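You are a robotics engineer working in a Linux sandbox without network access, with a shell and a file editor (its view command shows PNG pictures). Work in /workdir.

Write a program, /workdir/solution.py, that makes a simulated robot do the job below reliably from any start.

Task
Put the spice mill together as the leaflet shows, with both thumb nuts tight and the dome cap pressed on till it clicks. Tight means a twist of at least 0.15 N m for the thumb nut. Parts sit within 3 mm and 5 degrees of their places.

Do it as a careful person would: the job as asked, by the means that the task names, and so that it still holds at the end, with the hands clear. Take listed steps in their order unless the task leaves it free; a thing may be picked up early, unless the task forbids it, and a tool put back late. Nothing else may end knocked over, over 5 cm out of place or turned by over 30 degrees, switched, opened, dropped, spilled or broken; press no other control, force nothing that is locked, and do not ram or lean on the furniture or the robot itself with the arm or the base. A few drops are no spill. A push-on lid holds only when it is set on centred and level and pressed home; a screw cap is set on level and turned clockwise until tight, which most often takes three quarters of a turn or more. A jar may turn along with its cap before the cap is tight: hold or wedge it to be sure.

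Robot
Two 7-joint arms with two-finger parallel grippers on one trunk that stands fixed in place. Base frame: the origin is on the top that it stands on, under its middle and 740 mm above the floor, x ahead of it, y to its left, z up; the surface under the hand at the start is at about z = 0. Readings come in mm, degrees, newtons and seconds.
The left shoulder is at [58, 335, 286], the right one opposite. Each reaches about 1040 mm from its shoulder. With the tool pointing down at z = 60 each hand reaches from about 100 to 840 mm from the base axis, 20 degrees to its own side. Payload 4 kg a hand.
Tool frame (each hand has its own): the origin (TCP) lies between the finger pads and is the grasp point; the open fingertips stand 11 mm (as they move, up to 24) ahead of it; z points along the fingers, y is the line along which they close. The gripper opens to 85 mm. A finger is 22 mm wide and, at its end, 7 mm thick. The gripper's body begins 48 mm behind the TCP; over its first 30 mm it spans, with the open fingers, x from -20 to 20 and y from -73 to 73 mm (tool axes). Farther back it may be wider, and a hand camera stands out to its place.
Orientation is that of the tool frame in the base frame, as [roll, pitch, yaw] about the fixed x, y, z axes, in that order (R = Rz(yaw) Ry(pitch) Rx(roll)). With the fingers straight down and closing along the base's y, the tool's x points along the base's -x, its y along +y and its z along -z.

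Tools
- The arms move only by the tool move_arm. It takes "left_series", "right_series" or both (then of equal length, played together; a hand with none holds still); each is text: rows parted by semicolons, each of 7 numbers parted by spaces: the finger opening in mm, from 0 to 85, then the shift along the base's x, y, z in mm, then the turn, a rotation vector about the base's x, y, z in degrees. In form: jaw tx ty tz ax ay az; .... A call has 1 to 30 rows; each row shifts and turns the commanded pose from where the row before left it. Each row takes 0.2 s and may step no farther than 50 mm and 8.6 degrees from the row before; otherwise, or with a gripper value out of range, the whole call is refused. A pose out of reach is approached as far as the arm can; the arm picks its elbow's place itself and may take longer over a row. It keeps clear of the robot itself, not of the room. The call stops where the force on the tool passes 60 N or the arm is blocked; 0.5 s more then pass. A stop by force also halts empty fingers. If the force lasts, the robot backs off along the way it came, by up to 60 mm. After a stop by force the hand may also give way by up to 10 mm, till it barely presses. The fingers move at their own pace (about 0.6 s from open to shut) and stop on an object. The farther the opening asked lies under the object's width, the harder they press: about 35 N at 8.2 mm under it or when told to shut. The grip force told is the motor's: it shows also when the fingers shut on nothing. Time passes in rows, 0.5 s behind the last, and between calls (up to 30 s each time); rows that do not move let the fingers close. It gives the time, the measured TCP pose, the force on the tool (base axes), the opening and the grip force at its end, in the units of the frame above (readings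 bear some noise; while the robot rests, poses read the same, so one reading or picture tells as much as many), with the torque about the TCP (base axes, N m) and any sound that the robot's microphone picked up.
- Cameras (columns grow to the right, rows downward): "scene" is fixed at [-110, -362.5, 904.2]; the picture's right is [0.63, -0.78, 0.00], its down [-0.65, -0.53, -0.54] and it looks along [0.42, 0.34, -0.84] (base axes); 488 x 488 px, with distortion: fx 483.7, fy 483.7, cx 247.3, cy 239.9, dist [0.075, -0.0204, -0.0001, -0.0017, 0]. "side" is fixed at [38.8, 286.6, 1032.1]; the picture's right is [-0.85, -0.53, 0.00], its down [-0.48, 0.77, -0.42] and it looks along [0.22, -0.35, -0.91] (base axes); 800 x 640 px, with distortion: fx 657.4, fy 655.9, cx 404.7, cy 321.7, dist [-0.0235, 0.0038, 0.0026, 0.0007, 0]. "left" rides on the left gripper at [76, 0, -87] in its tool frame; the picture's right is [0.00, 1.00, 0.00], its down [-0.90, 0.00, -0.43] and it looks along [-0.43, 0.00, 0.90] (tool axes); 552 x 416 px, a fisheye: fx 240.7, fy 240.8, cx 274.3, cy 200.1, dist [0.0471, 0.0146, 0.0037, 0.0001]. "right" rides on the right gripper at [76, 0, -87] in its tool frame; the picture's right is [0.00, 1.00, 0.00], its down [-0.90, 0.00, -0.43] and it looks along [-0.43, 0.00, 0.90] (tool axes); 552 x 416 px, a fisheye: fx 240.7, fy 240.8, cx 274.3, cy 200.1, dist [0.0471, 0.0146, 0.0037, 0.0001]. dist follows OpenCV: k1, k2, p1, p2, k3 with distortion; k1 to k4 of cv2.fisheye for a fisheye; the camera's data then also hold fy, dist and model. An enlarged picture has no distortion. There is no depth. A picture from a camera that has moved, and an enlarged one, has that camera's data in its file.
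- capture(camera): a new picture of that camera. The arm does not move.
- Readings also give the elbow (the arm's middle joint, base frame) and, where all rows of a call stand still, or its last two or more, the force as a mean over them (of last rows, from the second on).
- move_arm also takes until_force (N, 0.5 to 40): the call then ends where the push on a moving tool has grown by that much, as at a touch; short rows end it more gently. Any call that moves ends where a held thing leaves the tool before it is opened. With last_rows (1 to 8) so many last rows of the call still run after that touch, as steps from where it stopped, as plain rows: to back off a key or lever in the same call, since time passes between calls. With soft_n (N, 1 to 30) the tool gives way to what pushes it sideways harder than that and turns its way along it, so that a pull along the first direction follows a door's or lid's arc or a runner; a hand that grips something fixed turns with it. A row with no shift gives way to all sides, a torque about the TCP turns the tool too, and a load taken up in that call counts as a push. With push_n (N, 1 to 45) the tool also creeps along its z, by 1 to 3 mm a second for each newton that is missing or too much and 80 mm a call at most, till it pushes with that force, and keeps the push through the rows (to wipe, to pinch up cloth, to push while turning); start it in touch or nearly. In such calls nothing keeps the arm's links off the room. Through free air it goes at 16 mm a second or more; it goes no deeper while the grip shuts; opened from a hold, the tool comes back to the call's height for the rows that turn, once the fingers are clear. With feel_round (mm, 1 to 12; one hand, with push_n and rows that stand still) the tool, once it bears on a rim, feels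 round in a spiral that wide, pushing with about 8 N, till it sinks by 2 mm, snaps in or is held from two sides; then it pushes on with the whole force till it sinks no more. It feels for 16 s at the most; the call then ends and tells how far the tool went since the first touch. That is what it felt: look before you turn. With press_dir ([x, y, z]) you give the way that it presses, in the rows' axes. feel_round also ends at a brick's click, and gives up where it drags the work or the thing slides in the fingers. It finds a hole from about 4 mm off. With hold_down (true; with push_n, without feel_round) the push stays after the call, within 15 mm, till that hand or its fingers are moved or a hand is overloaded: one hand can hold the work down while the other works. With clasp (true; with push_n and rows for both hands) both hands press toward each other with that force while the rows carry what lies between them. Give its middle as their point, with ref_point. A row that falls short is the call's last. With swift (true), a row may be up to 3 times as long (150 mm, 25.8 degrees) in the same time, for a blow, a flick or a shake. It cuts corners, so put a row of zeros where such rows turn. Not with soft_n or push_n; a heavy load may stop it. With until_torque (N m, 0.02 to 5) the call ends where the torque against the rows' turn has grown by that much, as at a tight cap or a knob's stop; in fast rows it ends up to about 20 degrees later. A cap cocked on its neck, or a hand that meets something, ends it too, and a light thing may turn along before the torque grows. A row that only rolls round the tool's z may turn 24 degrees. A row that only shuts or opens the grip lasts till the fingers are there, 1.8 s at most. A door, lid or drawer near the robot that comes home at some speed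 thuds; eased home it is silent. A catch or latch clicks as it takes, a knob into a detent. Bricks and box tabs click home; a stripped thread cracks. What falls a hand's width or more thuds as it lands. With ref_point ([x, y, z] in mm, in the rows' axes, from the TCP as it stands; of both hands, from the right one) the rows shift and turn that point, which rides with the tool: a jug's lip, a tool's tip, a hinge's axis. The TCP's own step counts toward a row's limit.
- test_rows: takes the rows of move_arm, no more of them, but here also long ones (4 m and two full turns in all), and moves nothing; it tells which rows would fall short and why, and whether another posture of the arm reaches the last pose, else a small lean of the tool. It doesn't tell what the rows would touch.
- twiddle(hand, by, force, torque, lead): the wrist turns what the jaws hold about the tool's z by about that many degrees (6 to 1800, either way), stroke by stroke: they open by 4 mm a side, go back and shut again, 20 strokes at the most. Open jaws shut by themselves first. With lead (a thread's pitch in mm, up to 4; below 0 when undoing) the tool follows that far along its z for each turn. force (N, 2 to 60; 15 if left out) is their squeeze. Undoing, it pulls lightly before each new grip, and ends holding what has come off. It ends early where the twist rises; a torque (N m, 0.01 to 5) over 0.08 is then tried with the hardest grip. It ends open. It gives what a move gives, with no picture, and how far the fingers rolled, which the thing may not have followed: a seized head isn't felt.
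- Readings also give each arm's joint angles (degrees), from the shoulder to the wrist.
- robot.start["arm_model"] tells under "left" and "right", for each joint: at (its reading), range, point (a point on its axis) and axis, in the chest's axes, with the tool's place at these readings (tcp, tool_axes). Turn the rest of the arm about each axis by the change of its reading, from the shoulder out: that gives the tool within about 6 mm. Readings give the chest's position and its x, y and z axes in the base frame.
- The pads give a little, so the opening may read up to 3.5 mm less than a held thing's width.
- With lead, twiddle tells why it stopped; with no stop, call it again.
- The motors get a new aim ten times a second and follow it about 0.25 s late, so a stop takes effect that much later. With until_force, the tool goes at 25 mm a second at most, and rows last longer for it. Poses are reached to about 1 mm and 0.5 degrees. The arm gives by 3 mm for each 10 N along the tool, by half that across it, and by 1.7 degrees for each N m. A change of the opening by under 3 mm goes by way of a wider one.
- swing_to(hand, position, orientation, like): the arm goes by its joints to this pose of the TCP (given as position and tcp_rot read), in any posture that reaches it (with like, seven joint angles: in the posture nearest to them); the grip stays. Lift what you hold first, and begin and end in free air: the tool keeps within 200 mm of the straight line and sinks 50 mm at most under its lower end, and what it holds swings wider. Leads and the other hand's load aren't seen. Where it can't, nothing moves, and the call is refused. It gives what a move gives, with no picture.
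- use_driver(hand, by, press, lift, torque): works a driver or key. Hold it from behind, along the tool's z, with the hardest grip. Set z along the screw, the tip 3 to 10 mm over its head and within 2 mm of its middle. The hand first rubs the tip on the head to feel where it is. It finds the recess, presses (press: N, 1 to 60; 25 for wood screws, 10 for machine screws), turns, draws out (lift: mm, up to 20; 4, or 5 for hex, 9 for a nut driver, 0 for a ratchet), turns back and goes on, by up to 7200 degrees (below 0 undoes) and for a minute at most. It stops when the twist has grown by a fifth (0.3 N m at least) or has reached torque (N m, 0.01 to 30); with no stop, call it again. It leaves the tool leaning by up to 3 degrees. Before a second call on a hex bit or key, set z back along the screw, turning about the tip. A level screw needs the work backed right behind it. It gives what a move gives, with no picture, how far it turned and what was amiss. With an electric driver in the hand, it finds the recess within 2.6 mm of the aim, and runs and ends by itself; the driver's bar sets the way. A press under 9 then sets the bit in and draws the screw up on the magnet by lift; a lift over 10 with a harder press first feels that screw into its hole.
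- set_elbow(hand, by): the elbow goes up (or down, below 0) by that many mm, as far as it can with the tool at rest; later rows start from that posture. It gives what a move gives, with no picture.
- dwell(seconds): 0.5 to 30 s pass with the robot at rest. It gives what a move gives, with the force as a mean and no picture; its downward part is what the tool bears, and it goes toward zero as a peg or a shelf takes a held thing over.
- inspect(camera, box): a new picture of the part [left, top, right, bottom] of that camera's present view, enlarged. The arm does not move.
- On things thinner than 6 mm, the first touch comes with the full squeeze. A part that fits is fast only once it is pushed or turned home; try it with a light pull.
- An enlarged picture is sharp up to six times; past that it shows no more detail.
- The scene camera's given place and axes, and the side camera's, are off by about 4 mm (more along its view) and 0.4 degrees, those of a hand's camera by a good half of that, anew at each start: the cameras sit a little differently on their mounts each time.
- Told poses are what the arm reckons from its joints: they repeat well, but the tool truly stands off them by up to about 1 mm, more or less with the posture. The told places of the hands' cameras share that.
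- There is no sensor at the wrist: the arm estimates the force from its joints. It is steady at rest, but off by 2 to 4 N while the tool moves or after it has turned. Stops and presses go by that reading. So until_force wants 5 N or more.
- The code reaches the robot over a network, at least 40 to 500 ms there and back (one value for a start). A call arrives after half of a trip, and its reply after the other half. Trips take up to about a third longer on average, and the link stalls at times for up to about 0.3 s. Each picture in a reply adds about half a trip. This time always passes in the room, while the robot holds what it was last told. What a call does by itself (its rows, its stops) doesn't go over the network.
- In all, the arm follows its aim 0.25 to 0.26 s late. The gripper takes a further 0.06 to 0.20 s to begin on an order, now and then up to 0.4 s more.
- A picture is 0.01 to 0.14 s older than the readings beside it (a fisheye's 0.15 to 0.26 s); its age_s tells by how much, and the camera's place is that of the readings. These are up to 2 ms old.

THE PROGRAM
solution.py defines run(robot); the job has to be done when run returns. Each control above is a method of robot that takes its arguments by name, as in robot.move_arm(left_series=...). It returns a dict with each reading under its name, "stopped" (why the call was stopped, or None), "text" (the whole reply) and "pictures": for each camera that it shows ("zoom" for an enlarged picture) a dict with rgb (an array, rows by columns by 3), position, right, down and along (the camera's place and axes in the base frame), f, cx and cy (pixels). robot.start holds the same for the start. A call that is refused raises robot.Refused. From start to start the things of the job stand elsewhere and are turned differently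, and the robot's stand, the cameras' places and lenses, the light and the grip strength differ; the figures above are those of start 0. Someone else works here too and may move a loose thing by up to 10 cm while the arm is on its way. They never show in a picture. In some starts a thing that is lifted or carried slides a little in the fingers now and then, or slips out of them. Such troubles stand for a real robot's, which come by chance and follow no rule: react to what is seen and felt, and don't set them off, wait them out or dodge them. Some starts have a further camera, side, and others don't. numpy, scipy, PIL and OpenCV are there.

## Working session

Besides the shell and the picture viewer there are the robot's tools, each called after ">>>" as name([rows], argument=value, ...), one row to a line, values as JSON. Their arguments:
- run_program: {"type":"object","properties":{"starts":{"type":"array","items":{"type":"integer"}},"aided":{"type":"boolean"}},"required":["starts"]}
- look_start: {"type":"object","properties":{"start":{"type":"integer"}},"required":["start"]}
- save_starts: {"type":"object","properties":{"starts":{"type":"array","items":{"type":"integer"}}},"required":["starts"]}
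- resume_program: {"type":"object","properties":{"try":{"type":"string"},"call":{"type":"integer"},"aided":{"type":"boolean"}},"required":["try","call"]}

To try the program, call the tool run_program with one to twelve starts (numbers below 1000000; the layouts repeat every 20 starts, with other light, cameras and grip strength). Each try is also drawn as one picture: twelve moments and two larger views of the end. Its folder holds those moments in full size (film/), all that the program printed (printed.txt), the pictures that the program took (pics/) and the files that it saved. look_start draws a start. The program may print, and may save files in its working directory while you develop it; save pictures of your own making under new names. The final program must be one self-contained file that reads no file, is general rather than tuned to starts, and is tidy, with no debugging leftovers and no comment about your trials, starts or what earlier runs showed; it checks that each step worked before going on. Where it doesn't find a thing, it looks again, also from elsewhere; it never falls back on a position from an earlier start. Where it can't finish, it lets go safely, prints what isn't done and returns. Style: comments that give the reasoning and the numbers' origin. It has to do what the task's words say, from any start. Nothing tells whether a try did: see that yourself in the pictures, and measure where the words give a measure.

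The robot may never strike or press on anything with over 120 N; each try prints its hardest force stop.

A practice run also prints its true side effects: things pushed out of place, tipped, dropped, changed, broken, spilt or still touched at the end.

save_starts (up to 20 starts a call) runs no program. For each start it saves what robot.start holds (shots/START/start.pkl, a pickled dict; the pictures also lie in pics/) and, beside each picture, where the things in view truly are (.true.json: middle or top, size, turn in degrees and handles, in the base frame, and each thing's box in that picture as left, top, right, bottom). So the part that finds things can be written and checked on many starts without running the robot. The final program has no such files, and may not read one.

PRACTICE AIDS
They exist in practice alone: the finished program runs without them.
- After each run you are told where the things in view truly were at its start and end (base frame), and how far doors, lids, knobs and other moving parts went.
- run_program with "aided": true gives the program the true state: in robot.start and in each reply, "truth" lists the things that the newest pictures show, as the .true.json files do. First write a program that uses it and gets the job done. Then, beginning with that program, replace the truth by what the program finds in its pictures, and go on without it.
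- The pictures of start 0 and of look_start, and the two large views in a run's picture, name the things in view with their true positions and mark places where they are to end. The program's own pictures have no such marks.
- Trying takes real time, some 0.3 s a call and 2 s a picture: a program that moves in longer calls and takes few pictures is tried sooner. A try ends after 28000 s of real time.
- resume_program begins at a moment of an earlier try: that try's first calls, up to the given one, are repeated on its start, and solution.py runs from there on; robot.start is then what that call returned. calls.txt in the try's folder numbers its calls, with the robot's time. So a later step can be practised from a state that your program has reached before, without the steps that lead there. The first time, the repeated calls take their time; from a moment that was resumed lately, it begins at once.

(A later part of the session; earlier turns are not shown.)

>>> run_program(starts=[0,4,9], aided=true)

```text
start 0: the program crashed; ended at 48 s after 23 calls; force stops 0; side effects: none; picture: runs/012_start0/film.png
truly, at the start (base frame, mm): wooden mill box middle [262.0, 78.0, 62.0], turned 2.0 degrees; little mill drawer middle [218.0, -286.0, 18.0], turned 75.0 degrees; grinding ring middle [407.0, 9.0, 10.0], turned -85.0 degrees; grinding spindle middle [347.0, 276.0, 54.0], turned 31.0 degrees; brass hopper middle [237.0, 269.0, 22.0], turned 103.0 degrees; bearing bridge middle [269.0, 397.0, 5.0], turned 127.0 degrees; steel collar middle [309.0, -108.0, 11.0], turned 176.0 degrees; mill crank middle [3.0, -130.0, 19.0], turned -142.0 degrees; thumb nut middle [196.0, -145.0, 7.0], turned -150.0 degrees; thumb nut middle [348.0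, -186.0, 7.0], turned -176.0 degrees; dome cap middle [345.0, -242.0, 9.0], turned -140.0 degrees; leaflet middle [579.0, 40.0, 133.0], turned -90.0 degrees; spindle holder middle [340.0, 200.0, 8.0], turned -90.0 degrees
truly, at the end (base frame, mm): wooden mill box middle [262.0, 78.0, 62.0], turned 2.0 degrees; little mill drawer middle [218.0, -286.0, 18.0], turned 75.0 degrees; grinding ring middle [407.0, 9.0, 10.0], turned -85.0 degrees; grinding spindle middle [347.0, 276.0, 54.0], turned 31.0 degrees; brass hopper middle [237.0, 269.0, 22.0], turned 103.0 degrees; bearing bridge middle [269.0, 397.0, 5.0], turned 127.0 degrees; steel collar middle [309.0, -108.0, 11.0], turned 176.0 degrees; mill crank middle [3.0, -130.0, 19.0], turned -142.0 degrees; thumb nut middle [196.0, -145.0, 7.0], turned -150.0 degrees; thumb nut middle [348.0, -186.0, 7.0], turned -176.0 degrees; dome cap middle [345.0, -242.0, 9.0], turned -140.0 degrees; spindle holder middle [340.0, 200.0, 8.0], turned -90.0 degrees; leaflet middle [579.0, 40.0, 133.0], turned -90.0 degrees
Traceback (most recent call last):
  File "solution.py", line 1062, in run
    survey(room)
    ~~~~~~^^^^^^
  File "solution.py", line 1028, in survey
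    scan(room, arm, wide_view(room, arm), radius)
    ~~~~^^^^^^^^^^^^^^^^^^^^^^^^^^^^^^^^^^^^^^^^^
  File "solution.py", line 1002, in scan
    score, name, T = identify(room.look(arm, around(spot, reach + 35)), missing(room), spot, reach)
                     ~~~~~~~~^^^^^^^^^^^^^^^^^^^^^^^^^^^^^^^^^^^^^^^^^^^^^^^^^^^^^^^^^^^^^^^^^^^^^^
  File "solution.py", line 1061, in identify
    t=time.process_time();r=idn(view,names,spot,reach);log('ID',spot[:2],reach,round(r[0],2),r[1],r[1] and round(tilt_of(r[2])),'%.1fs'%(time.process_time()-t));return r
                            ~~~^^^^^^^^^^^^^^^^^^^^^^^
  File "solution.py", line 980, in identify
    score, T = recognise(view, name, ways_to_lie(name, lean, spot), reach)
               ~~~~~~~~~^^^^^^^^^^^^^^^^^^^^^^^^^^^^^^^^^^^^^^^^^^^^^^^^^^
  File "solution.py", line 608, in recognise
    for _, T in search(view, shape, poses, reach)[:3]:
                ~~~~~~^^^^^^^^^^^^^^^^^^^^^^^^^^^
  File "solution.py", line 581, in search
    field = sample(grain, slid(edges[:, :3])).reshape(len(slides), -1)
            ~~~~~~^^^^^^^^^^^^^^^^^^^^^^^^^^^
  File "solution.py", line 419, in sample
    return cv2.remap(image, pixels[..., 0], pixels[..., 1], cv2.INTER_LINEAR, borderMode=cv2.BORDER_REPLICATE)
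           ~~~~~~~~~^^^^^^^^^^^^^^^^^^^^^^^^^^^^^^^^^^^^^^^^^^^^^^^^^^^^^^^^^^^^^^^^^^^^^^^^^^^^^^^^^^^^^^^^^^
cv2.error: OpenCV(4.12.0) /io/opencv/modules/imgproc/src/imgwarp.cpp:1713: error: (-215:Assertion failed) dst.cols < SHRT_MAX && dst.rows < SHRT_MAX && src.cols < SHRT_MAX && src.rows < SHRT_MAX in function 'remap'

start 4: the program crashed; ended at 37 s after 22 calls; force stops 0; side effects: none; picture: runs/012_start4/film.png
truly, at the start (base frame, mm): wooden mill box middle [335.0, 0.0, 62.0], turned -86.0 degrees; little mill drawer middle [198.0, -143.0, 18.0], turned 133.0 degrees; grinding ring middle [393.0, 228.0, 10.0], turned 175.0 degrees; grinding spindle middle [286.0, 104.0, 15.0], turned -178.0 degrees; brass hopper middle [121.0, 48.0, 22.0], turned -7.0 degrees; bearing bridge middle [359.0, 280.0, 5.0], turned -178.0 degrees; steel collar middle [194.0, -15.0, 11.0], turned 29.0 degrees; mill crank middle [363.0, -176.0, 19.0], turned 24.0 degrees; thumb nut middle [437.0, -28.0, 7.0], turned 94.0 degrees; thumb nut middle [235.0, -325.0, 7.0], turned 18.0 degrees; dome cap middle [375.0, -122.0, 9.0], turned 180.0 degrees; leaflet middle [579.0, -10.0, 133.0], turned -90.0 degrees; spindle holder middle [262.0, 190.0, 8.0], turned -86.0 degrees
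truly, at the end (base frame, mm): wooden mill box middle [335.0, 0.0, 62.0], turned -86.0 degrees; little mill drawer middle [198.0, -143.0, 18.0], turned 133.0 degrees; grinding ring middle [393.0, 228.0, 10.0], turned 175.0 degrees; grinding spindle middle [286.0, 104.0, 15.0], turned -178.0 degrees; brass hopper middle [121.0, 48.0, 22.0], turned -7.0 degrees; bearing bridge middle [359.0, 280.0, 5.0], turned -178.0 degrees; steel collar middle [194.0, -15.0, 11.0], turned 29.0 degrees; mill crank middle [363.0, -176.0, 19.0], turned 24.0 degrees; thumb nut middle [437.0, -28.0, 7.0], turned 94.0 degrees; thumb nut middle [235.0, -325.0, 7.0], turned 18.0 degrees; dome cap middle [375.0, -122.0, 9.0], turned 180.0 degrees; spindle holder middle [262.0, 190.0, 8.0], turned -86.0 degrees; leaflet middle [579.0, -10.0, 133.0], turned -90.0 degrees
Traceback (most recent call last):
  File "solution.py", line 1062, in run
    survey(room)
    ~~~~~~^^^^^^
  File "solution.py", line 1028, in survey
    scan(room, arm, wide_view(room, arm), radius)
    ~~~~^^^^^^^^^^^^^^^^^^^^^^^^^^^^^^^^^^^^^^^^^
  File "solution.py", line 1002, in scan
    score, name, T = identify(room.look(arm, around(spot, reach + 35)), missing(room), spot, reach)
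                     ~~~~~~~~^^^^^^^^^^^^^^^^^^^^^^^^^^^^^^^^^^^^^^^^^^^^^^^^^^^^^^^^^^^^^^^^^^^^^^
  File "solution.py", line 1061, in identify
    t=time.process_time();r=idn(view,names,spot,reach);log('ID',spot[:2],reach,round(r[0],2),r[1],r[1] and round(tilt_of(r[2])),'%.1fs'%(time.process_time()-t));return r
                            ~~~^^^^^^^^^^^^^^^^^^^^^^^
  File "solution.py", line 980, in identify
    score, T = recognise(view, name, ways_to_lie(name, lean, spot), reach)
               ~~~~~~~~~^^^^^^^^^^^^^^^^^^^^^^^^^^^^^^^^^^^^^^^^^^^^^^^^^^
  File "solution.py", line 608, in recognise
    for _, T in search(view, shape, poses, reach)[:3]:
                ~~~~~~^^^^^^^^^^^^^^^^^^^^^^^^^^^
  File "solution.py", line 581, in search
    field = sample(grain, slid(edges[:, :3])).reshape(len(slides), -1)
            ~~~~~~^^^^^^^^^^^^^^^^^^^^^^^^^^^
  File "solution.py", line 419, in sample
    return cv2.remap(image, pixels[..., 0], pixels[..., 1], cv2.INTER_LINEAR, borderMode=cv2.BORDER_REPLICATE)
           ~~~~~~~~~^^^^^^^^^^^^^^^^^^^^^^^^^^^^^^^^^^^^^^^^^^^^^^^^^^^^^^^^^^^^^^^^^^^^^^^^^^^^^^^^^^^^^^^^^^
cv2.error: OpenCV(4.12.0) /io/opencv/modules/imgproc/src/imgwarp.cpp:1713: error: (-215:Assertion failed) dst.cols < SHRT_MAX && dst.rows < SHRT_MAX && src.cols < SHRT_MAX && src.rows < SHRT_MAX in function 'remap'

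start 9: the program crashed; ended at 55 s after 25 calls; force stops 0; side effects: none; picture: runs/012_start9/film.png
truly, at the start (base frame, mm): wooden mill box middle [403.0, -64.0, 62.0], turned 65.0 degrees; little mill drawer middle [168.0, -140.0, 18.0], turned -9.0 degrees; grinding ring middle [254.0, 143.0, 10.0], turned -74.0 degrees; grinding spindle middle [339.0, 83.0, 54.0], turned 2.0 degrees; brass hopper middle [289.0, 295.0, 22.0], turned 17.0 degrees; bearing bridge middle [517.0, 252.0, 5.0], turned -115.0 degrees; steel collar middle [257.0, -147.0, 11.0], turned -74.0 degrees; mill crank middle [224.0, 2.0, 19.0], turned -86.0 degrees; thumb nut middle [301.0, -255.0, 7.0], turned 16.0 degrees; thumb nut middle [546.0, -361.0, 7.0], turned 144.0 degrees; dome cap middle [193.0, -266.0, 9.0], turned 12.0 degrees; spindle holder middle [390.0, 150.0, 8.0], turned -90.0 degrees; leaflet middle [608.0, -33.0, 133.0], turned -93.0 degrees
truly, at the end (base frame, mm): wooden mill box middle [403.0, -64.0, 62.0], turned 65.0 degrees; little mill drawer middle [168.0, -140.0, 18.0], turned -9.0 degrees; grinding ring middle [254.0, 143.0, 10.0], turned -74.0 degrees; grinding spindle middle [339.0, 83.0, 54.0], turned 2.0 degrees; brass hopper middle [289.0, 295.0, 22.0], turned 17.0 degrees; bearing bridge middle [517.0, 252.0, 5.0], turned -115.0 degrees; steel collar middle [257.0, -147.0, 11.0], turned -74.0 degrees; mill crank middle [224.0, 2.0, 19.0], turned -86.0 degrees; thumb nut middle [301.0, -255.0, 7.0], turned 16.0 degrees; thumb nut middle [546.0, -361.0, 7.0], turned 144.0 degrees; dome cap middle [193.0, -266.0, 9.0], turned 12.0 degrees; spindle holder middle [390.0, 150.0, 8.0], turned -90.0 degrees; leaflet middle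 [608.0, -33.0, 133.0], turned -93.0 degrees
Traceback (most recent call last):
  File "solution.py", line 1062, in run
    survey(room)
    ~~~~~~^^^^^^
  File "solution.py", line 1028, in survey
    scan(room, arm, wide_view(room, arm), radius)
    ~~~~^^^^^^^^^^^^^^^^^^^^^^^^^^^^^^^^^^^^^^^^^
  File "solution.py", line 1002, in scan
    score, name, T = identify(room.look(arm, around(spot, reach + 35)), missing(room), spot, reach)
                     ~~~~~~~~^^^^^^^^^^^^^^^^^^^^^^^^^^^^^^^^^^^^^^^^^^^^^^^^^^^^^^^^^^^^^^^^^^^^^^
  File "solution.py", line 1061, in identify
    t=time.process_time();r=idn(view,names,spot,reach);log('ID',spot[:2],reach,round(r[0],2),r[1],r[1] and round(tilt_of(r[2])),'%.1fs'%(time.process_time()-t));return r
                            ~~~^^^^^^^^^^^^^^^^^^^^^^^
  File "solution.py", line 980, in identify
    score, T = recognise(view, name, ways_to_lie(name, lean, spot), reach)
               ~~~~~~~~~^^^^^^^^^^^^^^^^^^^^^^^^^^^^^^^^^^^^^^^^^^^^^^^^^^
  File "solution.py", line 608, in recognise
    for _, T in search(view, shape, poses, reach)[:3]:
                ~~~~~~^^^^^^^^^^^^^^^^^^^^^^^^^^^
  File "solution.py", line 581, in search
    field = sample(grain, slid(edges[:, :3])).reshape(len(slides), -1)
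            ~~~~~~^^^^^^^^^^^^^^^^^^^^^^^^^^^
  File "solution.py", line 419, in sample
    return cv2.remap(image, pixels[..., 0], pixels[..., 1], cv2.INTER_LINEAR, borderMode=cv2.BORDER_REPLICATE)
           ~~~~~~~~~^^^^^^^^^^^^^^^^^^^^^^^^^^^^^^^^^^^^^^^^^^^^^^^^^^^^^^^^^^^^^^^^^^^^^^^^^^^^^^^^^^^^^^^^^^
cv2.error: OpenCV(4.12.0) /io/opencv/modules/imgproc/src/imgwarp.cpp:1713: error: (-215:Assertion failed) dst.cols < SHRT_MAX && dst.rows < SHRT_MAX && src.cols < SHRT_MAX && src.rows < SHRT_MAX in function 'remap'
```

```bash
cd /workdir; for s in 0 4 9; do echo == $s; grep -E "^[A-Z]" runs/012_start$s/log.txt; done
```

```text
== 0
CAL [-2.02  1.93 -3.26] [-0.01  0.04  0.37]
CAL [-2.37  0.96  0.59] [-0.15  0.03  0.91]
TABLE [-200.  -570.   692.5  650. ] [490.31  38.54   3.  ]
ID [482.5 220. ] 17.5 0.58 collar 85 2.6s
ID [482.5 220. ] 17.5 0.52 ring 90 4.8s
ID [342.5  276.25] 18.75 0.33 box 0 4.0s
== 4
CAL [-0.84  1.24  3.44] [-0.09  0.27 -0.2 ]
CAL [-1.78 -0.23  1.91] [ 0.09  0.09 -1.09]
TABLE [-200.  -620.   695.   597.5] [485.18  -5.6    3.  ]
ID [356.25 281.25] 63.75 0.91 bridge 0 1.0s
ID [388.75 225.  ] 35.0 0.74 ring 0 0.1s
== 9
CAL [-1.   -2.21 -0.67] [ 0.05 -0.23  0.51]
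CAL [-1.58  3.21 -2.38] [-0.22  0.1   1.04]
TABLE [-200.  -620.   737.5  600. ] [520.39 -31.51   3.  ]
ID [517.5 250. ] 57.5 0.96 bridge 0 0.7s
ID [388.75 147.5 ] 42.5 0.78 holder 0 0.2s
ID [271.25 320.  ] 36.25 0.54 spindle 0 1.3s
ID [262.5 320. ] 27.5 0.37 cap 0 4.3s
ID [255. 320.] 20.0 0.34 nut 0 3.4s
```

```bash
cd /workdir && wc -l src/*.py && cat src/10_geom.py src/20_shapes.py src/30_parts.py
```

```text
   95 src/10_geom.py
  159 src/20_shapes.py
  122 src/30_parts.py
  237 src/40_view.py
  149 src/50_arm.py
  162 src/60_room.py
  119 src/70_survey.py
 1043 total
import functools
import itertools
import math
import operator

import cv2
import numpy as np
from scipy import ndimage
from scipy.spatial import ConvexHull
from scipy.spatial.distance import cdist
from scipy.spatial.transform import Rotation

# ----------------------------------------------------------------------------
# Poses. Lengths are in mm and angles in degrees; a pose is a 4 x 4 matrix.
# ----------------------------------------------------------------------------

X, Y, Z = np.eye(3)
norm = np.linalg.norm
first = operator.itemgetter(0)


def unit(v):
    return v / (norm(v, axis=-1, keepdims=True) + 1e-12)


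def wrap(angle, period=360.0):
    return (angle + period / 2) % period - period / 2


def heading(v):
    return math.degrees(math.atan2(v[1], v[0]))


def angle_between(a, b):
    return math.degrees(math.acos(np.clip(unit(a) @ unit(b), -1, 1)))


def rotation(vector):
    return cv2.Rodrigues(np.radians(np.asarray(vector, float)))[0]


def rotation_vector(matrix):
    return Rotation.from_matrix(matrix[:3, :3]).as_rotvec(degrees=True)


def pose(position=(0, 0, 0), axes=np.eye(3)):
    T = np.eye(4)
    T[:3, :3], T[:3, 3] = axes[:3, :3], position
    return T


def shift(x=0.0, y=0.0, z=0.0):
    return pose((x, y, z))


def turn(x=0.0, y=0.0, z=0.0):
    return pose(axes=rotation((x, y, z)))


def turn_about(point, vector):
    return pose(point) @ turn(*vector) @ pose(-np.asarray(point, float))


def inverse(T):
    return pose(-T[:3, :3].T @ T[:3, 3], T[:3, :3].T)


def apply(T, points):
    return np.asarray(points) @ T[:3, :3].T + T[:3, 3]


def tilt_of(T):
    return angle_between(T[:3, 2], Z)


def is_upright(T):
    return tilt_of(T) < 1


def around(point, radius):
    return np.asarray(point) + radius * np.vstack([np.eye(3), -np.eye(3)])


def step_between(A, B):
    """Shift and turn, in base axes, that lead from pose A to pose B."""
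    return B[:3, 3] - A[:3, 3], rotation_vector(B[:3, :3] @ A[:3, :3].T)


def poses_between(A, B, mm, degrees):
    """Poses along the straight way from A (left out) to B, in steps of at most that size."""
    move, spin = step_between(A, B)
    n = max(1, math.ceil(norm(move) / mm), math.ceil(norm(spin) / degrees))
    return [pose(A[:3, 3] + move * k / n, rotation(spin * k / n) @ A[:3, :3]) for k in range(1, n + 1)]


# ----------------------------------------------------------------------------
# Shapes. One model of a thing serves for finding it and for keeping clear of it.
# ----------------------------------------------------------------------------

def line(a, b, spacing):
    """Rows of (point, tangent) along a straight edge."""
    a, b = np.asarray(a, float), np.asarray(b, float)
    n = max(1, round(norm(b - a) / spacing))
    along = (np.arange(n)[:, None] + 0.5) / n
    return np.hstack([a + along * (b - a), np.tile(unit(b - a), (n, 1))])


def arc(centre, radius, spacing, start=0.0, span=360.0):
    """Rows of (point, tangent) along a level arc."""
    n = max(1, round(span / 30), round(math.radians(span) * radius / spacing))
    a = np.radians(start + span * (np.arange(n) + 0.5) / n)
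    c, s, zero = np.cos(a), np.sin(a), np.zeros(n)
    return np.hstack([centre + radius * np.c_[c, s, zero], np.c_[-s, c, zero]])


def thinned(rows, most):
    return rows[np.linspace(0, len(rows) - 1, min(most, len(rows))).astype(int)]


def moved_edges(T, edges):
    return np.hstack([apply(T, edges[:, :3]), edges[:, 3:] @ T[:3, :3].T])


class Lathe:
    """A body of revolution: (radius, height) pairs from the bottom up, about the z of `frame`."""

    def __init__(self, profile, stuff=None, frame=np.eye(4), smooth=()):
        self.r, self.z = np.array(profile, float).T
        self.stuff, self.frame, self.back, self.smooth = stuff, frame, inverse(frame), smooth

    def distance(self, points):
        p = apply(self.back, points)
        z = p[..., 2]
        side = np.hypot(p[..., 0], p[..., 1]) - np.interp(z, self.z, self.r)
        return np.maximum(side, np.maximum(self.z[0] - z, z - self.z[-1]))

    def edges(self, spacing):
        rims = [arc(z * Z, r, spacing) for k, (r, z) in enumerate(zip(self.r, self.z)) if k not in self.smooth]
        return moved_edges(self.frame, np.vstack(rims + [np.zeros((0, 6))]))

    def limbs(self, eye, spacing):
        """The lines along which sight rays from `eye` graze the body."""
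        e = apply(self.back, eye)
        lines = [np.zeros((0, 6))]
        for r0, z0, r1, z1 in zip(self.r, self.z, self.r[1:], self.z[1:]):
            if z1 - z0 < 1.2:
                continue
            cosine = (r0 + (r1 - r0) * (e[2] - z0) / (z1 - z0)) / (math.hypot(e[0], e[1]) + 1e-9)
            if abs(cosine) < 1:
                for sign in (-1, 1):
                    a = math.atan2(e[1], e[0]) + sign * math.acos(cosine)
                    out = np.array([math.cos(a), math.sin(a), 0])
                    lines.append(line(r0 * out + z0 * Z, r1 * out + z1 * Z, spacing))
        return moved_edges(self.frame, np.vstack(lines))

    def skin(self, spacing):
        section = np.c_[np.r_[0, self.r, 0], np.zeros(len(self.r) + 2), np.r_[self.z[0], self.z, self.z[-1]]]
        rings = np.vstack([line(a, b, spacing) for a, b in zip(section, section[1:])])
        return apply(self.frame, np.vstack([arc(z * Z, r, spacing)[:, :3] for r, z in rings[:, [0, 2]]]))


class Block:
    """A block given by its x, y and z ranges; its upright edges may be rounded."""

    def __init__(self, x, y, z, stuff=None, corner=0.0):
        ranges = np.array([(-v, v) if np.isscalar(v) else sorted(v) for v in (x, y, z)], float)
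        self.mid, self.half = ranges.mean(1), np.ptp(ranges, axis=1) / 2
        self.stuff, self.corner = stuff, corner
        self.signs = np.array([(1, 1, 0), (-1, 1, 0), (-1, -1, 0), (1, -1, 0)])
        self.hubs = self.mid + self.signs * (self.half - corner)

    def distance(self, points):
        d = np.abs(points - self.mid) - self.half
        dx, dy = d[..., 0] + self.corner, d[..., 1] + self.corner
        side = np.hypot(np.maximum(dx, 0), np.maximum(dy, 0)) + np.minimum(np.maximum(dx, dy), 0)
        return np.maximum(side - self.corner, d[..., 2])

    def girdle(self, height, spacing):
        pieces = []
        for k, out in enumerate((Y, -X, -Y, X)):
            offset = self.corner * out + height * Z
            pieces.append(line(self.hubs[k] + offset, self.hubs[(k + 1) % 4] + offset, spacing))
            if self.corner:
                pieces.append(arc(self.hubs[k] + height * Z, self.corner, spacing, 90 * k, 90))
        return np.vstack(pieces)

    def edges(self, spacing):
        return np.vstack([self.girdle(sign * self.half[2], spacing) for sign in (-1, 1)])

    def limbs(self, eye, spacing):
        lines = [np.zeros((0, 6))]
        for hub, sign in zip(self.hubs, self.signs):
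            across = unit(np.array([hub[1] - eye[1], eye[0] - hub[0], 0]))
            grazed = [out for out in (across, -across) if (out * sign >= 0).all()] if self.corner else [across]
            for out in grazed:
                foot = hub + self.corner * out
                lines.append(line(foot - self.half[2] * Z, foot + self.half[2] * Z, spacing))
        return np.vstack(lines)

    def skin(self, spacing):
        xs, ys, zs = (line(-h * X, h * X, spacing)[:, 0] for h in self.half)
        faces = self.mid + np.array(list(itertools.product(xs, ys, (-self.half[2], self.half[2]))))
        return np.vstack([faces] + [self.girdle(z, spacing)[:, :3] for z in zs])


class Shape:
    """Solids less cuts, with points sampled on its edges and on its skin."""

    def __init__(self, solids, cuts=(), spacing=1.0):
        self.solids, self.cuts, self.spacing = list(solids), list(cuts), spacing
        edges = np.vstack([body.edges(spacing) for body in self.solids + self.cuts])
        self.edges = edges[np.abs(self.distance(edges[:, :3])) < 0.2]
        skins = [(body.skin(2 * spacing), body.stuff) for body in self.solids + self.cuts]
        skin = np.vstack([points for points, _ in skins])
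        stuff = np.concatenate([[name or ""] * len(points) for points, name in skins])
        on_surface = np.abs(self.distance(skin)) < 0.2
        self.skin, self.stuff = skin[on_surface], stuff[on_surface]
        self.lumps = [points for points, _ in skins[:len(self.solids)]]
        points = np.vstack([self.edges[:, :3], self.skin])
        self.cloud = points[np.unique(points // 4, axis=0, return_index=True)[1]]
        self.hull = points[ConvexHull(points).vertices]
        self.low, self.high = points.min(0), points.max(0)
        self.centre = (self.low + self.high) / 2
        self.radius = norm(points - self.centre, axis=1).max()

    def distance(self, points):
        d = np.min([body.distance(points) for body in self.solids], axis=0)
        for cut in self.cuts:
            d = np.maximum(d, -cut.distance(points))
        return d

    def hides(self, points, eye, margin=-0.1):
        """Which points this shape hides from the eye (all in its own frame): walk along each sight ray."""
        ray = unit(eye - points)
        nearest = ((self.centre - points) * ray).sum(1)
        miss = norm(points + nearest[:, None] * ray - self.centre, axis=1)
        half = np.sqrt(np.maximum((self.radius + 2) ** 2 - miss ** 2, 0))
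        enter = np.maximum(nearest - half, 0.4)
        leave = np.minimum(nearest + half, norm(eye - points, axis=1) - 25)  # short of the camera's own housing
        hidden = leave > enter
        if hidden.any():
            walk = enter[hidden, None] + (leave - enter)[hidden, None] * np.linspace(0, 1, 36) ** 1.5
            probes = points[hidden, None] + walk[..., None] * ray[hidden, None]
            hidden[hidden] = self.distance(probes).min(1) < margin
        return hidden

    def outline(self, eye, most=900):
        """Rows of (point, tangent) of the edges that show from `eye`."""
        limbs = np.vstack([body.limbs(eye, self.spacing) for body in self.solids + self.cuts
                           if body in self.solids or isinstance(body, Block)])
        edges = thinned(np.vstack([self.edges, limbs[np.abs(self.distance(limbs[:, :3])) < 0.2]]), most)
        return edges[~self.hides(edges[:, :3], eye)]


# ----------------------------------------------------------------------------
# The mill's parts and the gripper. All sizes are measured on enlarged pictures.
# Each part's origin is in its underside, on the axis by which it is fitted.
# ----------------------------------------------------------------------------

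POST_X = 42.0


def bore(radius, bottom, top, x=0.0, y=0.0, stuff=None):
    return Lathe([(radius, bottom - 0.1), (radius, top + 0.1)], stuff, shift(x, y))


def tube(outer, inner, height, spacing):
    """A steel tube with 0.6 mm chamfers."""
    return Shape([Lathe([(outer - 0.6, 0), (outer, 0.6), (outer, height - 0.6), (outer - 0.6, height)], "steel")],
                 [Lathe([(inner + 0.6, -0.1), (inner, 0.6), (inner, height - 0.6), (inner + 0.6, height + 0.1)])],
                 spacing)


SHAPES = {
    "box": Shape(
        [Block(65, 56, (0, 8.5), "walnut", 2), Block(55, 46, (12, 52), "walnut"), Block(57, 48, (52, 59), "walnut", 5)]
        + [Lathe([(6, 59), (6, 104.7), (2.4, 104.7), (2.4, 123), (1.7, 124)], None, shift(x), smooth=[3])
           for x in (-POST_X, POST_X)],
        [Block(30, (-46.1, 34), (11, 46.3)), bore(22.6, 52.1, 59, stuff="walnut"), bore(3.5, 46, 52),
         bore(4, 46, 52, y=11.5), bore(4, 46, 52, y=-11.5)], 2.0),
    "drawer": Shape(
        [Block(27, (-25.5, 52.5), (0, 32), "beech", 1), Block(29, (-33.5, -25.5), (0, 36), "beech", 1),
         Lathe([(5, 0), (4.3, 8), (8, 11.5), (8, 17), (6, 19)], "brass", shift(0, -33.5, 18) @ turn(x=90))],
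        [Block(23, (-21.5, 48.5), (4, 32.1), "beech")], 2.0),
    "ring": tube(22, 14.5, 20, 1.2),
    "spindle": Shape(
        [Lathe([(2, 0), (3, 1), (3, 5), (13.5, 5), (13.5, 9), (7, 24)], "steel", smooth=[4]),
         Lathe([(4, 24), (4, 90)]), Block(3, 3, (90, 99)), Lathe([(2.2, 99), (2.2, 107), (1.3, 108)], smooth=[1])],
        spacing=0.8),
    "hopper": Shape(
        [Lathe([(27, 0), (27, 13), (29, 22), (29, 45)], "brass", smooth=[1, 2])],
        [Lathe([(22.5, -0.1), (22.5, 44), (23.6, 45.1)], "brass")], 1.5),
    "bridge": Shape(
        [Block(52, 9, (0, 9), "black", 5)], [bore(4.4, 0, 9), bore(3, 0, 9, POST_X), bore(3, 0, 9, -POST_X)], 1.2),
    "nut": Shape(
        [Lathe([(7, 0), (7, 4), (11.8, 4), (11.8, 13.4), (11.2, 14)], "brass")],
        [Lathe([(2.4, -0.1), (2.4, 13.3), (3.2, 14.1)])], 0.7),
    "collar": tube(9, 4.4, 22, 0.6),
    "crank": Shape(
        [Block((-9, 71), 8, (0, 9), "black", 4),
         Lathe([(6, 9), (11, 23), (11.5, 32), (10, 36), (6.5, 38)], "walnut", shift(63.5), smooth=[1, 2])],
        [Block(3.35, 3.35, (-0.1, 9.1))], 1.0),
    "cap": Shape(
        [Lathe([(9, 0), (9, 7.3), (8.6, 8), (8.6, 10.5), (4.5, 17)], "brass", smooth=[2])], [bore(2.4, 0, 8)], 0.6),
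    "holder": Shape([Block(30, 30, (0, 16), "beech", 6)], [bore(3.4, 8, 16)], 1.5),
}

# The ways in which a part can lie on the table, as turns from upright, nearest to upright first.
RESTS = {
    "drawer": [(-90, 0, 0), (0, 90, 0), (0, -90, 0), (183, 0, 0)],
    "ring": [(90, 0, 0)],
    "spindle": [(96.5, 0, 0)],
    "hopper": [(90, 0, 0), (180, 0, 0)],
    "bridge": [(90, 0, 0)],
    "nut": [(90, 0, 0), (180, 0, 0)],
    "collar": [(90, 0, 0)],
    "crank": [(82, 0, 0), (-82, 0, 0)],
    "cap": [(90, 0, 0), (125, 0, 0), (180, 0, 0)],
}
# The least turn about its own z after which a part looks the same; 0 for round ones.
PERIOD = {"box": 360, "drawer": 360, "crank": 360, "bridge": 180, "holder": 90}
ALIKE_UPSIDE_DOWN = ("ring", "bridge", "collar")

# The trunk with its leaning mast and the arms' columns; the leaflet, an A3 board that leans back at 62 degrees.
TRUNK = Shape([Lathe([(47, 0), (47, 50), (36, 50), (36, 90)]), Block((-112, 72), 30, (90, 112)),
               Lathe([(19, 0), (19, 350)], None, shift(z=112) @ turn(y=-14))], spacing=5)
COLUMN = Shape([Lathe([(48, 0), (48, 330)])], spacing=7)
LEAFLET = Shape([Block((0, 297), 210, (-3, 0))], spacing=6)
LEAFLET_LEAN = shift(z=3) @ turn(y=-62)


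def resting(name, lean=(0, 0, 0)):
    """The pose of a part that lies on the table, turned by `lean`, with its middle over the origin."""
    points = apply(turn(*lean), SHAPES[name].hull)
    middle = apply(turn(*lean), SHAPES[name].centre)
    return shift(-middle[0], -middle[1], -points[:, 2].min()) @ turn(*lean)


def ways_to_lie(name, lean, spot, step=10):
    """The poses of a part that lies at a spot, turned every way that makes a difference."""
    period = PERIOD.get(name, step) if lean[0] % 180 == lean[1] == 0 else 360
    return [pose(spot) @ turn(z=yaw) @ resting(name, lean) for yaw in range(0, period, step)]


def play(name, T):
    """How far a lying part's pose may be off in each of its six freedoms; a fallen one may lean on something."""
    return [9, 9, 0, 0, 0, 9 * (name in PERIOD)] if is_upright(T) else [9, 9, 1.5, 4, 4, 9]


def fingertip(opening):
    """How far the fingertips stand ahead of the TCP: they swing on 57 mm links, from 11 (open) to 24 (shut)."""
    return 24.3 - 57 * (1 - math.sqrt(1 - ((opening / 2 - 5.7) / 57) ** 2))


@functools.cache
def hand_shape(opening):
    """The gripper, its camera and the arm's last link, in the tool frame."""
    tip, half = fingertip(opening), opening / 2
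    solids = [Block(25, 42, (-105, -48)), Block((-52, -25), 17, (-118, -80)), Block((35, 100), 14, (-143, -80)),
              Block((35, 80), 46, (-170, -143)), Lathe([(50, -350), (46, -143), (38, -143), (38, -100)])]
    for side in (1, -1):
        solids += [Block(x, (side * half, side * y), z) for x, y, z in (
            (11, half + 7.5, (tip - 37.5, tip)), (8, half + 13.5, (tip - 45, tip - 6.5)),
            (20, half + 33, (tip - 60, tip - 37.5)), (20, max(half + 33, 64), (-100, tip - 56)))]
    return Shape(solids, spacing=5)


def pad_strips(y, z):
    """The light strips that the finger pads show to the hand's camera."""
    return Shape([Block((10.99, 11), side * np.array(y), z) for side in (1, -1)], spacing=0.7)


NARROW = 8
PAD_STRIPS = {85: pad_strips((44.24, 49.37), (-26.0, 7.85)), NARROW: pad_strips((5.2, 10.1), (-13.0, 20.75))}
```

```bash
cd /workdir && cat src/40_view.py
```

```text
# ----------------------------------------------------------------------------
# Pictures, and fitting shapes to them.
# ----------------------------------------------------------------------------

# Mean and spread of each material's tone (see View) less the table's, over parts in many pictures.
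TONES = {
    "table": ((-0.1, 0, 0), (0.3, 0.035, 0.04)),
    "beech": ((-0.4, 0.14, -0.08), (0.4, 0.05, 0.06)),
    "black": ((-0.85, -0.14, 0.21), (0.35, 0.07, 0.08)),
    "brass": ((-0.4, 0.15, -0.38), (0.5, 0.09, 0.13)),
    "steel": ((-0.4, -0.06, 0.12), (0.5, 0.08, 0.11)),
    "walnut": ((-0.65, 0.31, 0.04), (0.4, 0.1, 0.06)),
}


def camera_pose(picture):
    axes = np.array([picture["right"], picture["down"], picture["along"]], float).T
    return pose(picture["position"], Rotation.from_matrix(axes).as_matrix())


def project(lens, camera, points):
    """Pixels of points, for the pinhole, radial and fisheye lens models."""
    x, y, z = np.moveaxis(apply(inverse(camera), points), -1, 0)
    if lens.get("model") == "fisheye":
        r = np.hypot(x, y) + 1e-9
        t = np.arctan2(r, z)
        gain = t * np.polyval([*lens["dist"][::-1], 1], t * t) / r
        u, v = x * gain, y * gain
    else:
        u, v = x / np.maximum(z, 1), y / np.maximum(z, 1)
        if lens.get("model") == "radial":
            k1, k2, p1, p2, k3 = lens["dist"]
            r2 = np.minimum(u * u + v * v, 2)
            gain = np.polyval([k3, k2, k1, 1], r2)
            u, v = (u * gain + 2 * p1 * u * v + p2 * (r2 + 2 * u * u),
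                    v * gain + 2 * p2 * u * v + p1 * (r2 + 2 * v * v))
    return np.stack([lens["f"] * u + lens["cx"], lens.get("fy", lens["f"]) * v + lens["cy"]], -1)


def sample(image, pixels):
    """Values of an image at an array of rows by columns of pixels."""
    pixels = np.clip(pixels, -1e4, 1e4).astype(np.float32)
    return cv2.remap(image, pixels[..., 0], pixels[..., 1], cv2.INTER_LINEAR, borderMode=cv2.BORDER_REPLICATE)


def doubled(normals):
    """Directions with their angles doubled, so that opposite ones agree."""
    nx, ny = normals.T
    return np.c_[nx * nx - ny * ny, 2 * nx * ny]


class View:
    """A picture with its camera, and the known bodies (shape, pose) that stand in its way."""

    def __init__(self, picture, camera=None, screens=(), table_tone=None):
        self.lens, self.rgb, self.screens = picture, np.asarray(picture["rgb"]), list(screens)
        self.table_tone = table_tone
        self.camera = camera_pose(picture) if camera is None else camera
        self.size = np.array(self.rgb.shape[1::-1])
        # Logarithms make contrasts independent of the light; the offset keeps the grain of black parts down.
        r, g, b = np.moveaxis(np.log(self.rgb.astype(np.float32) + 12), -1, 0)
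        self.tone = np.dstack([(r + g + b) / 3, 1.5 * (r - g), b - g])
        self.blurred, self.likeness, self.grain = map(functools.cache, (self.blurred, self.likeness, self.grain))

    @property
    def eye(self):
        return self.camera[:3, 3]

    def project(self, points):
        return project(self.lens, self.camera, points)

    def shows(self, pixels, border=3):
        return ((pixels >= border) & (pixels < self.size - border)).all(-1)

    def slope(self, point, directions):
        """Pixels per mm as the point moves along each of the directions (one column each)."""
        return (self.project(point + np.asarray(directions)) - self.project(point)).T

    def scale(self, point):
        """Pixels per mm across the line of sight."""
        return np.linalg.svd(self.slope(point, np.eye(3)), compute_uv=False)[1]

    def blurred(self, sigma):
        return cv2.GaussianBlur(self.tone, (0, 0), sigma)

    def likeness(self, stuff):
        """For each pixel, the chance that it shows this material and not the table or anything else."""
        def density(name):
            mean, spread = np.float32(TONES[name])
            return np.exp(-0.5 * (((self.blurred(1.2) - self.table_tone - mean) / spread) ** 2).sum(-1))
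        own = density(stuff)
        return own / (own + 0.02 + (0 if stuff == "table" else 3 * density("table")))

    def grain(self, sigma):
        """Cosine and sine of twice the direction across the edge at each pixel; near zero where there is none."""
        dx, dy = (cv2.Sobel(self.blurred(sigma), -1, *order, scale=2.5 * sigma / 8) for order in ((1, 0), (0, 1)))
        field = np.dstack([(dx * dx - dy * dy).sum(-1), (2 * dx * dy).sum(-1)])
        return field / (norm(field, axis=-1, keepdims=True) + 0.15 ** 2)

    def covered(self):
        """The pixels that the known bodies cover, with a fringe for their shadows."""
        mask = np.zeros(self.rgb.shape[:2], np.uint8)
        for shape, T in self.screens:
            for lump in shape.lumps:
                points = apply(T, lump)
                ahead = points[apply(inverse(self.camera), points)[:, 2] > 20]
                if len(ahead):
                    cv2.fillConvexPoly(mask, cv2.convexHull(self.project(ahead).round().astype(np.int32)), 1)
        return cv2.dilate(mask, np.ones((7, 7))) > 0

    def screened(self, points):
        hidden = np.zeros(len(points), bool)
        for shape, T in self.screens:
            back = inverse(T)
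            hidden |= shape.hides(apply(back, points), apply(back, self.eye), margin=0.2)
        return hidden

    def outline(self, shape, T, most=900):
        """The shape's edges that this picture shows, in the shape's own frame."""
        edges = shape.outline(apply(inverse(T), self.eye), most)
        points = apply(T, edges[:, :3])
        return edges[self.shows(self.project(points)) & ~self.screened(points)]

    def faces(self, shape, T, most):
        """Points of the shape's skin that face this camera, in the base frame, and their materials."""
        some = thinned(np.flatnonzero(shape.stuff != ""), most)
        some = some[~shape.hides(shape.skin[some], apply(inverse(T), self.eye))]
        return apply(T, shape.skin[some]), shape.stuff[some]

    def colour_match(self, pixels, stuffs):
        """For each row of pixels, how well they show the materials that they should."""
        return sum(sample(self.likeness(stuff), pixels[:, stuffs == stuff]).sum(1)
                   for stuff in set(stuffs)) / max(len(stuffs), 1) + np.zeros(len(pixels))

    def trace(self, edges):
        """Pixels and unit normals of edges given in the base frame."""
        pixels = self.project(edges[:, :3])
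        along = unit(self.project(edges[:, :3] + 0.05 * edges[:, 3:]) - pixels)
        return pixels, np.c_[-along[:, 1], along[:, 0]]

    def nearest_edges(self, pixels, normals, reach):
        """Offset along each normal to the likeliest edge within `reach` pixels, and its sureness (0 to 1)."""
        sigma = min(3, max(1, round(reach / 5)))
        offsets = np.arange(-math.ceil(2 * reach) - 3, math.ceil(2 * reach) + 4) / 2
        profile = sample(self.blurred(sigma), pixels[:, None] + offsets[:, None] * normals[:, None])
        # Times 2.5 sigma, the gradient's peak is the height of the step that made it.
        step = norm(profile[:, 4:] - profile[:, :-4], axis=2) / 2 * 2.5 * math.hypot(sigma, 1)
        before, here, after, offsets = step[:, :-2], step[:, 1:-1], step[:, 2:], offsets[3:-3]
        sure = np.clip((here - 0.05) / 0.12, 0, 1) * ((here >= before) & (here > after))
        best = np.arange(len(pixels)), np.argmax(sure * here ** 0.25 * np.exp(-(offsets / reach) ** 2), axis=1)
        bend = np.minimum(before[best] - 2 * here[best] + after[best], -1e-6)
        return offsets[best[1]] + np.clip(0.25 * (before[best] - after[best]) / bend, -0.25, 0.25), sure[best]


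def fit(sights, T, frame, spread, reach):
    """Refine a pose by laying shapes' outlines on the edges in pictures; `sights` holds (view, shape) pairs.

    The pose may shift along and turn about the axes of `frame` by about `spread` (three mm, three degrees).
    Edges are sought `reach` mm away at first, then ever nearer. Also gives the share of the outline that was found.
    """
    def moved(x):
        return frame @ shift(*x[:3]) @ turn(*x[3:]) @ inverse(frame) @ T

    x, stiffness = np.zeros(6), np.diag(1 / np.maximum(spread, 1e-3) ** 2)
    scales = [view.scale(apply(T, shape.centre)) for view, shape in sights]
    for stage, share in enumerate((1, 0.7, 0.5, 0.3, 0.15, 0, 0)):
        if stage % 3 == 0:
            outlines = [view.outline(shape, moved(x)) for view, shape in sights]
        rows = []
        for (view, _), edges, scale in zip(sights, outlines, scales):
            if len(edges) < 12:
                return T, 0.0
            near = max(reach * share, 0.6, 3 / scale)
            pixels, normals = view.trace(moved_edges(moved(x), edges))
            offsets, sure = view.nearest_edges(pixels, normals, near * scale)
            slopes = [((view.project(apply(moved(x + dx), edges[:, :3])) - pixels) * normals).sum(1) / scale / 0.01
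                      for dx in 0.01 * np.eye(6)]
            rows.append(np.c_[offsets / scale, sure, np.full(len(sure), near), np.transpose(slopes)])
        rows = np.vstack(rows)
        (offsets, sure, near), slopes, step = rows[:, :3].T, rows[:, 3:], np.zeros(6)
        for _ in range(5):
            agree = sure / (1 + ((offsets - slopes @ step) / (0.6 * near)) ** 2) ** 2
            # Errors along an outline hang together, so all of it counts as 20 independent points.
            weighted = slopes.T * agree * 20 / len(rows) / (0.3 * near) ** 2
            step = np.linalg.solve(weighted @ slopes + stiffness, weighted @ offsets - stiffness @ x)
        x = x + step
    return moved(x), float(np.mean(sure * (np.abs(offsets) < 0.7 * near)))


def search(view, shape, poses, reach):
    """Slide each pose over the level by up to `reach` mm; the best matches of edges and colour, best first."""
    blur = max(0.7, shape.radius / 20)
    steps = np.arange(-reach, reach + 1, 1.4 * blur)
    slides = np.float32(list(itertools.product(steps, steps)))
    grain = view.grain(round(max(1.0, blur * view.scale(apply(poses[0], shape.centre))), 1))

    def slid(points):
        pixels = view.project(points)
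        slopes = np.float32([view.project(points + axis) - pixels for axis in (X, Y)])
        return np.float32(pixels) + np.tensordot(slides, slopes, 1)

    matches = []
    for T in poses:
        edges = moved_edges(T, shape.outline(apply(inverse(T), view.eye), 160))
        field = sample(grain, slid(edges[:, :3])).reshape(len(slides), -1)
        score = field @ np.float32(doubled(view.trace(edges)[1])).ravel() / len(edges)
        best = np.argsort(-score)[:30]
        points, stuffs = view.faces(shape, T, 80)
        score = score[best] + 0.4 * view.colour_match(slid(points)[best], stuffs)
        matches.append((score.max(), shift(*slides[best[score.argmax()]]) @ T))
    return sorted(matches, key=first, reverse=True)


def likelihood(view, shape, T):
    """How surely the picture shows the shape at that pose: fine edges in place, and the right colours."""
    edges = moved_edges(T, view.outline(shape, T, 400))
    points, stuffs = view.faces(shape, T, 200)
    seen = view.shows(view.project(points)) & ~view.screened(points)
    if len(edges) < 30 or seen.mean() < 0.4:
        return 0.0
    pixels, normals = view.trace(edges)
    blur = view.scale(apply(T, shape.centre)) * (0.3 + shape.radius / 150)
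    edge_match = (sample(view.grain(round(max(1.2, blur), 1)), pixels[None])[0] * doubled(normals)).sum(1).mean()
    colour_match = view.colour_match(view.project(points[seen])[None], stuffs[seen])[0]
    # Small shapes match by chance more easily than large ones.
    return edge_match * math.sqrt(colour_match) + 0.1 * math.log(shape.radius / 15)


def recognise(view, name, poses, reach):
    """The likelihood and the pose of a part that lies within `reach` mm of one of the poses."""
    shape, found = SHAPES[name], []
    for _, T in search(view, shape, poses, reach)[:3]:
        T, _ = fit([(view, shape)], T, pose(apply(T, shape.centre)), play(name, T), 1 + shape.radius / 12)
        found.append((likelihood(view, shape, T) + 0.1 * is_upright(T), T))
    return max(found, key=first)
```

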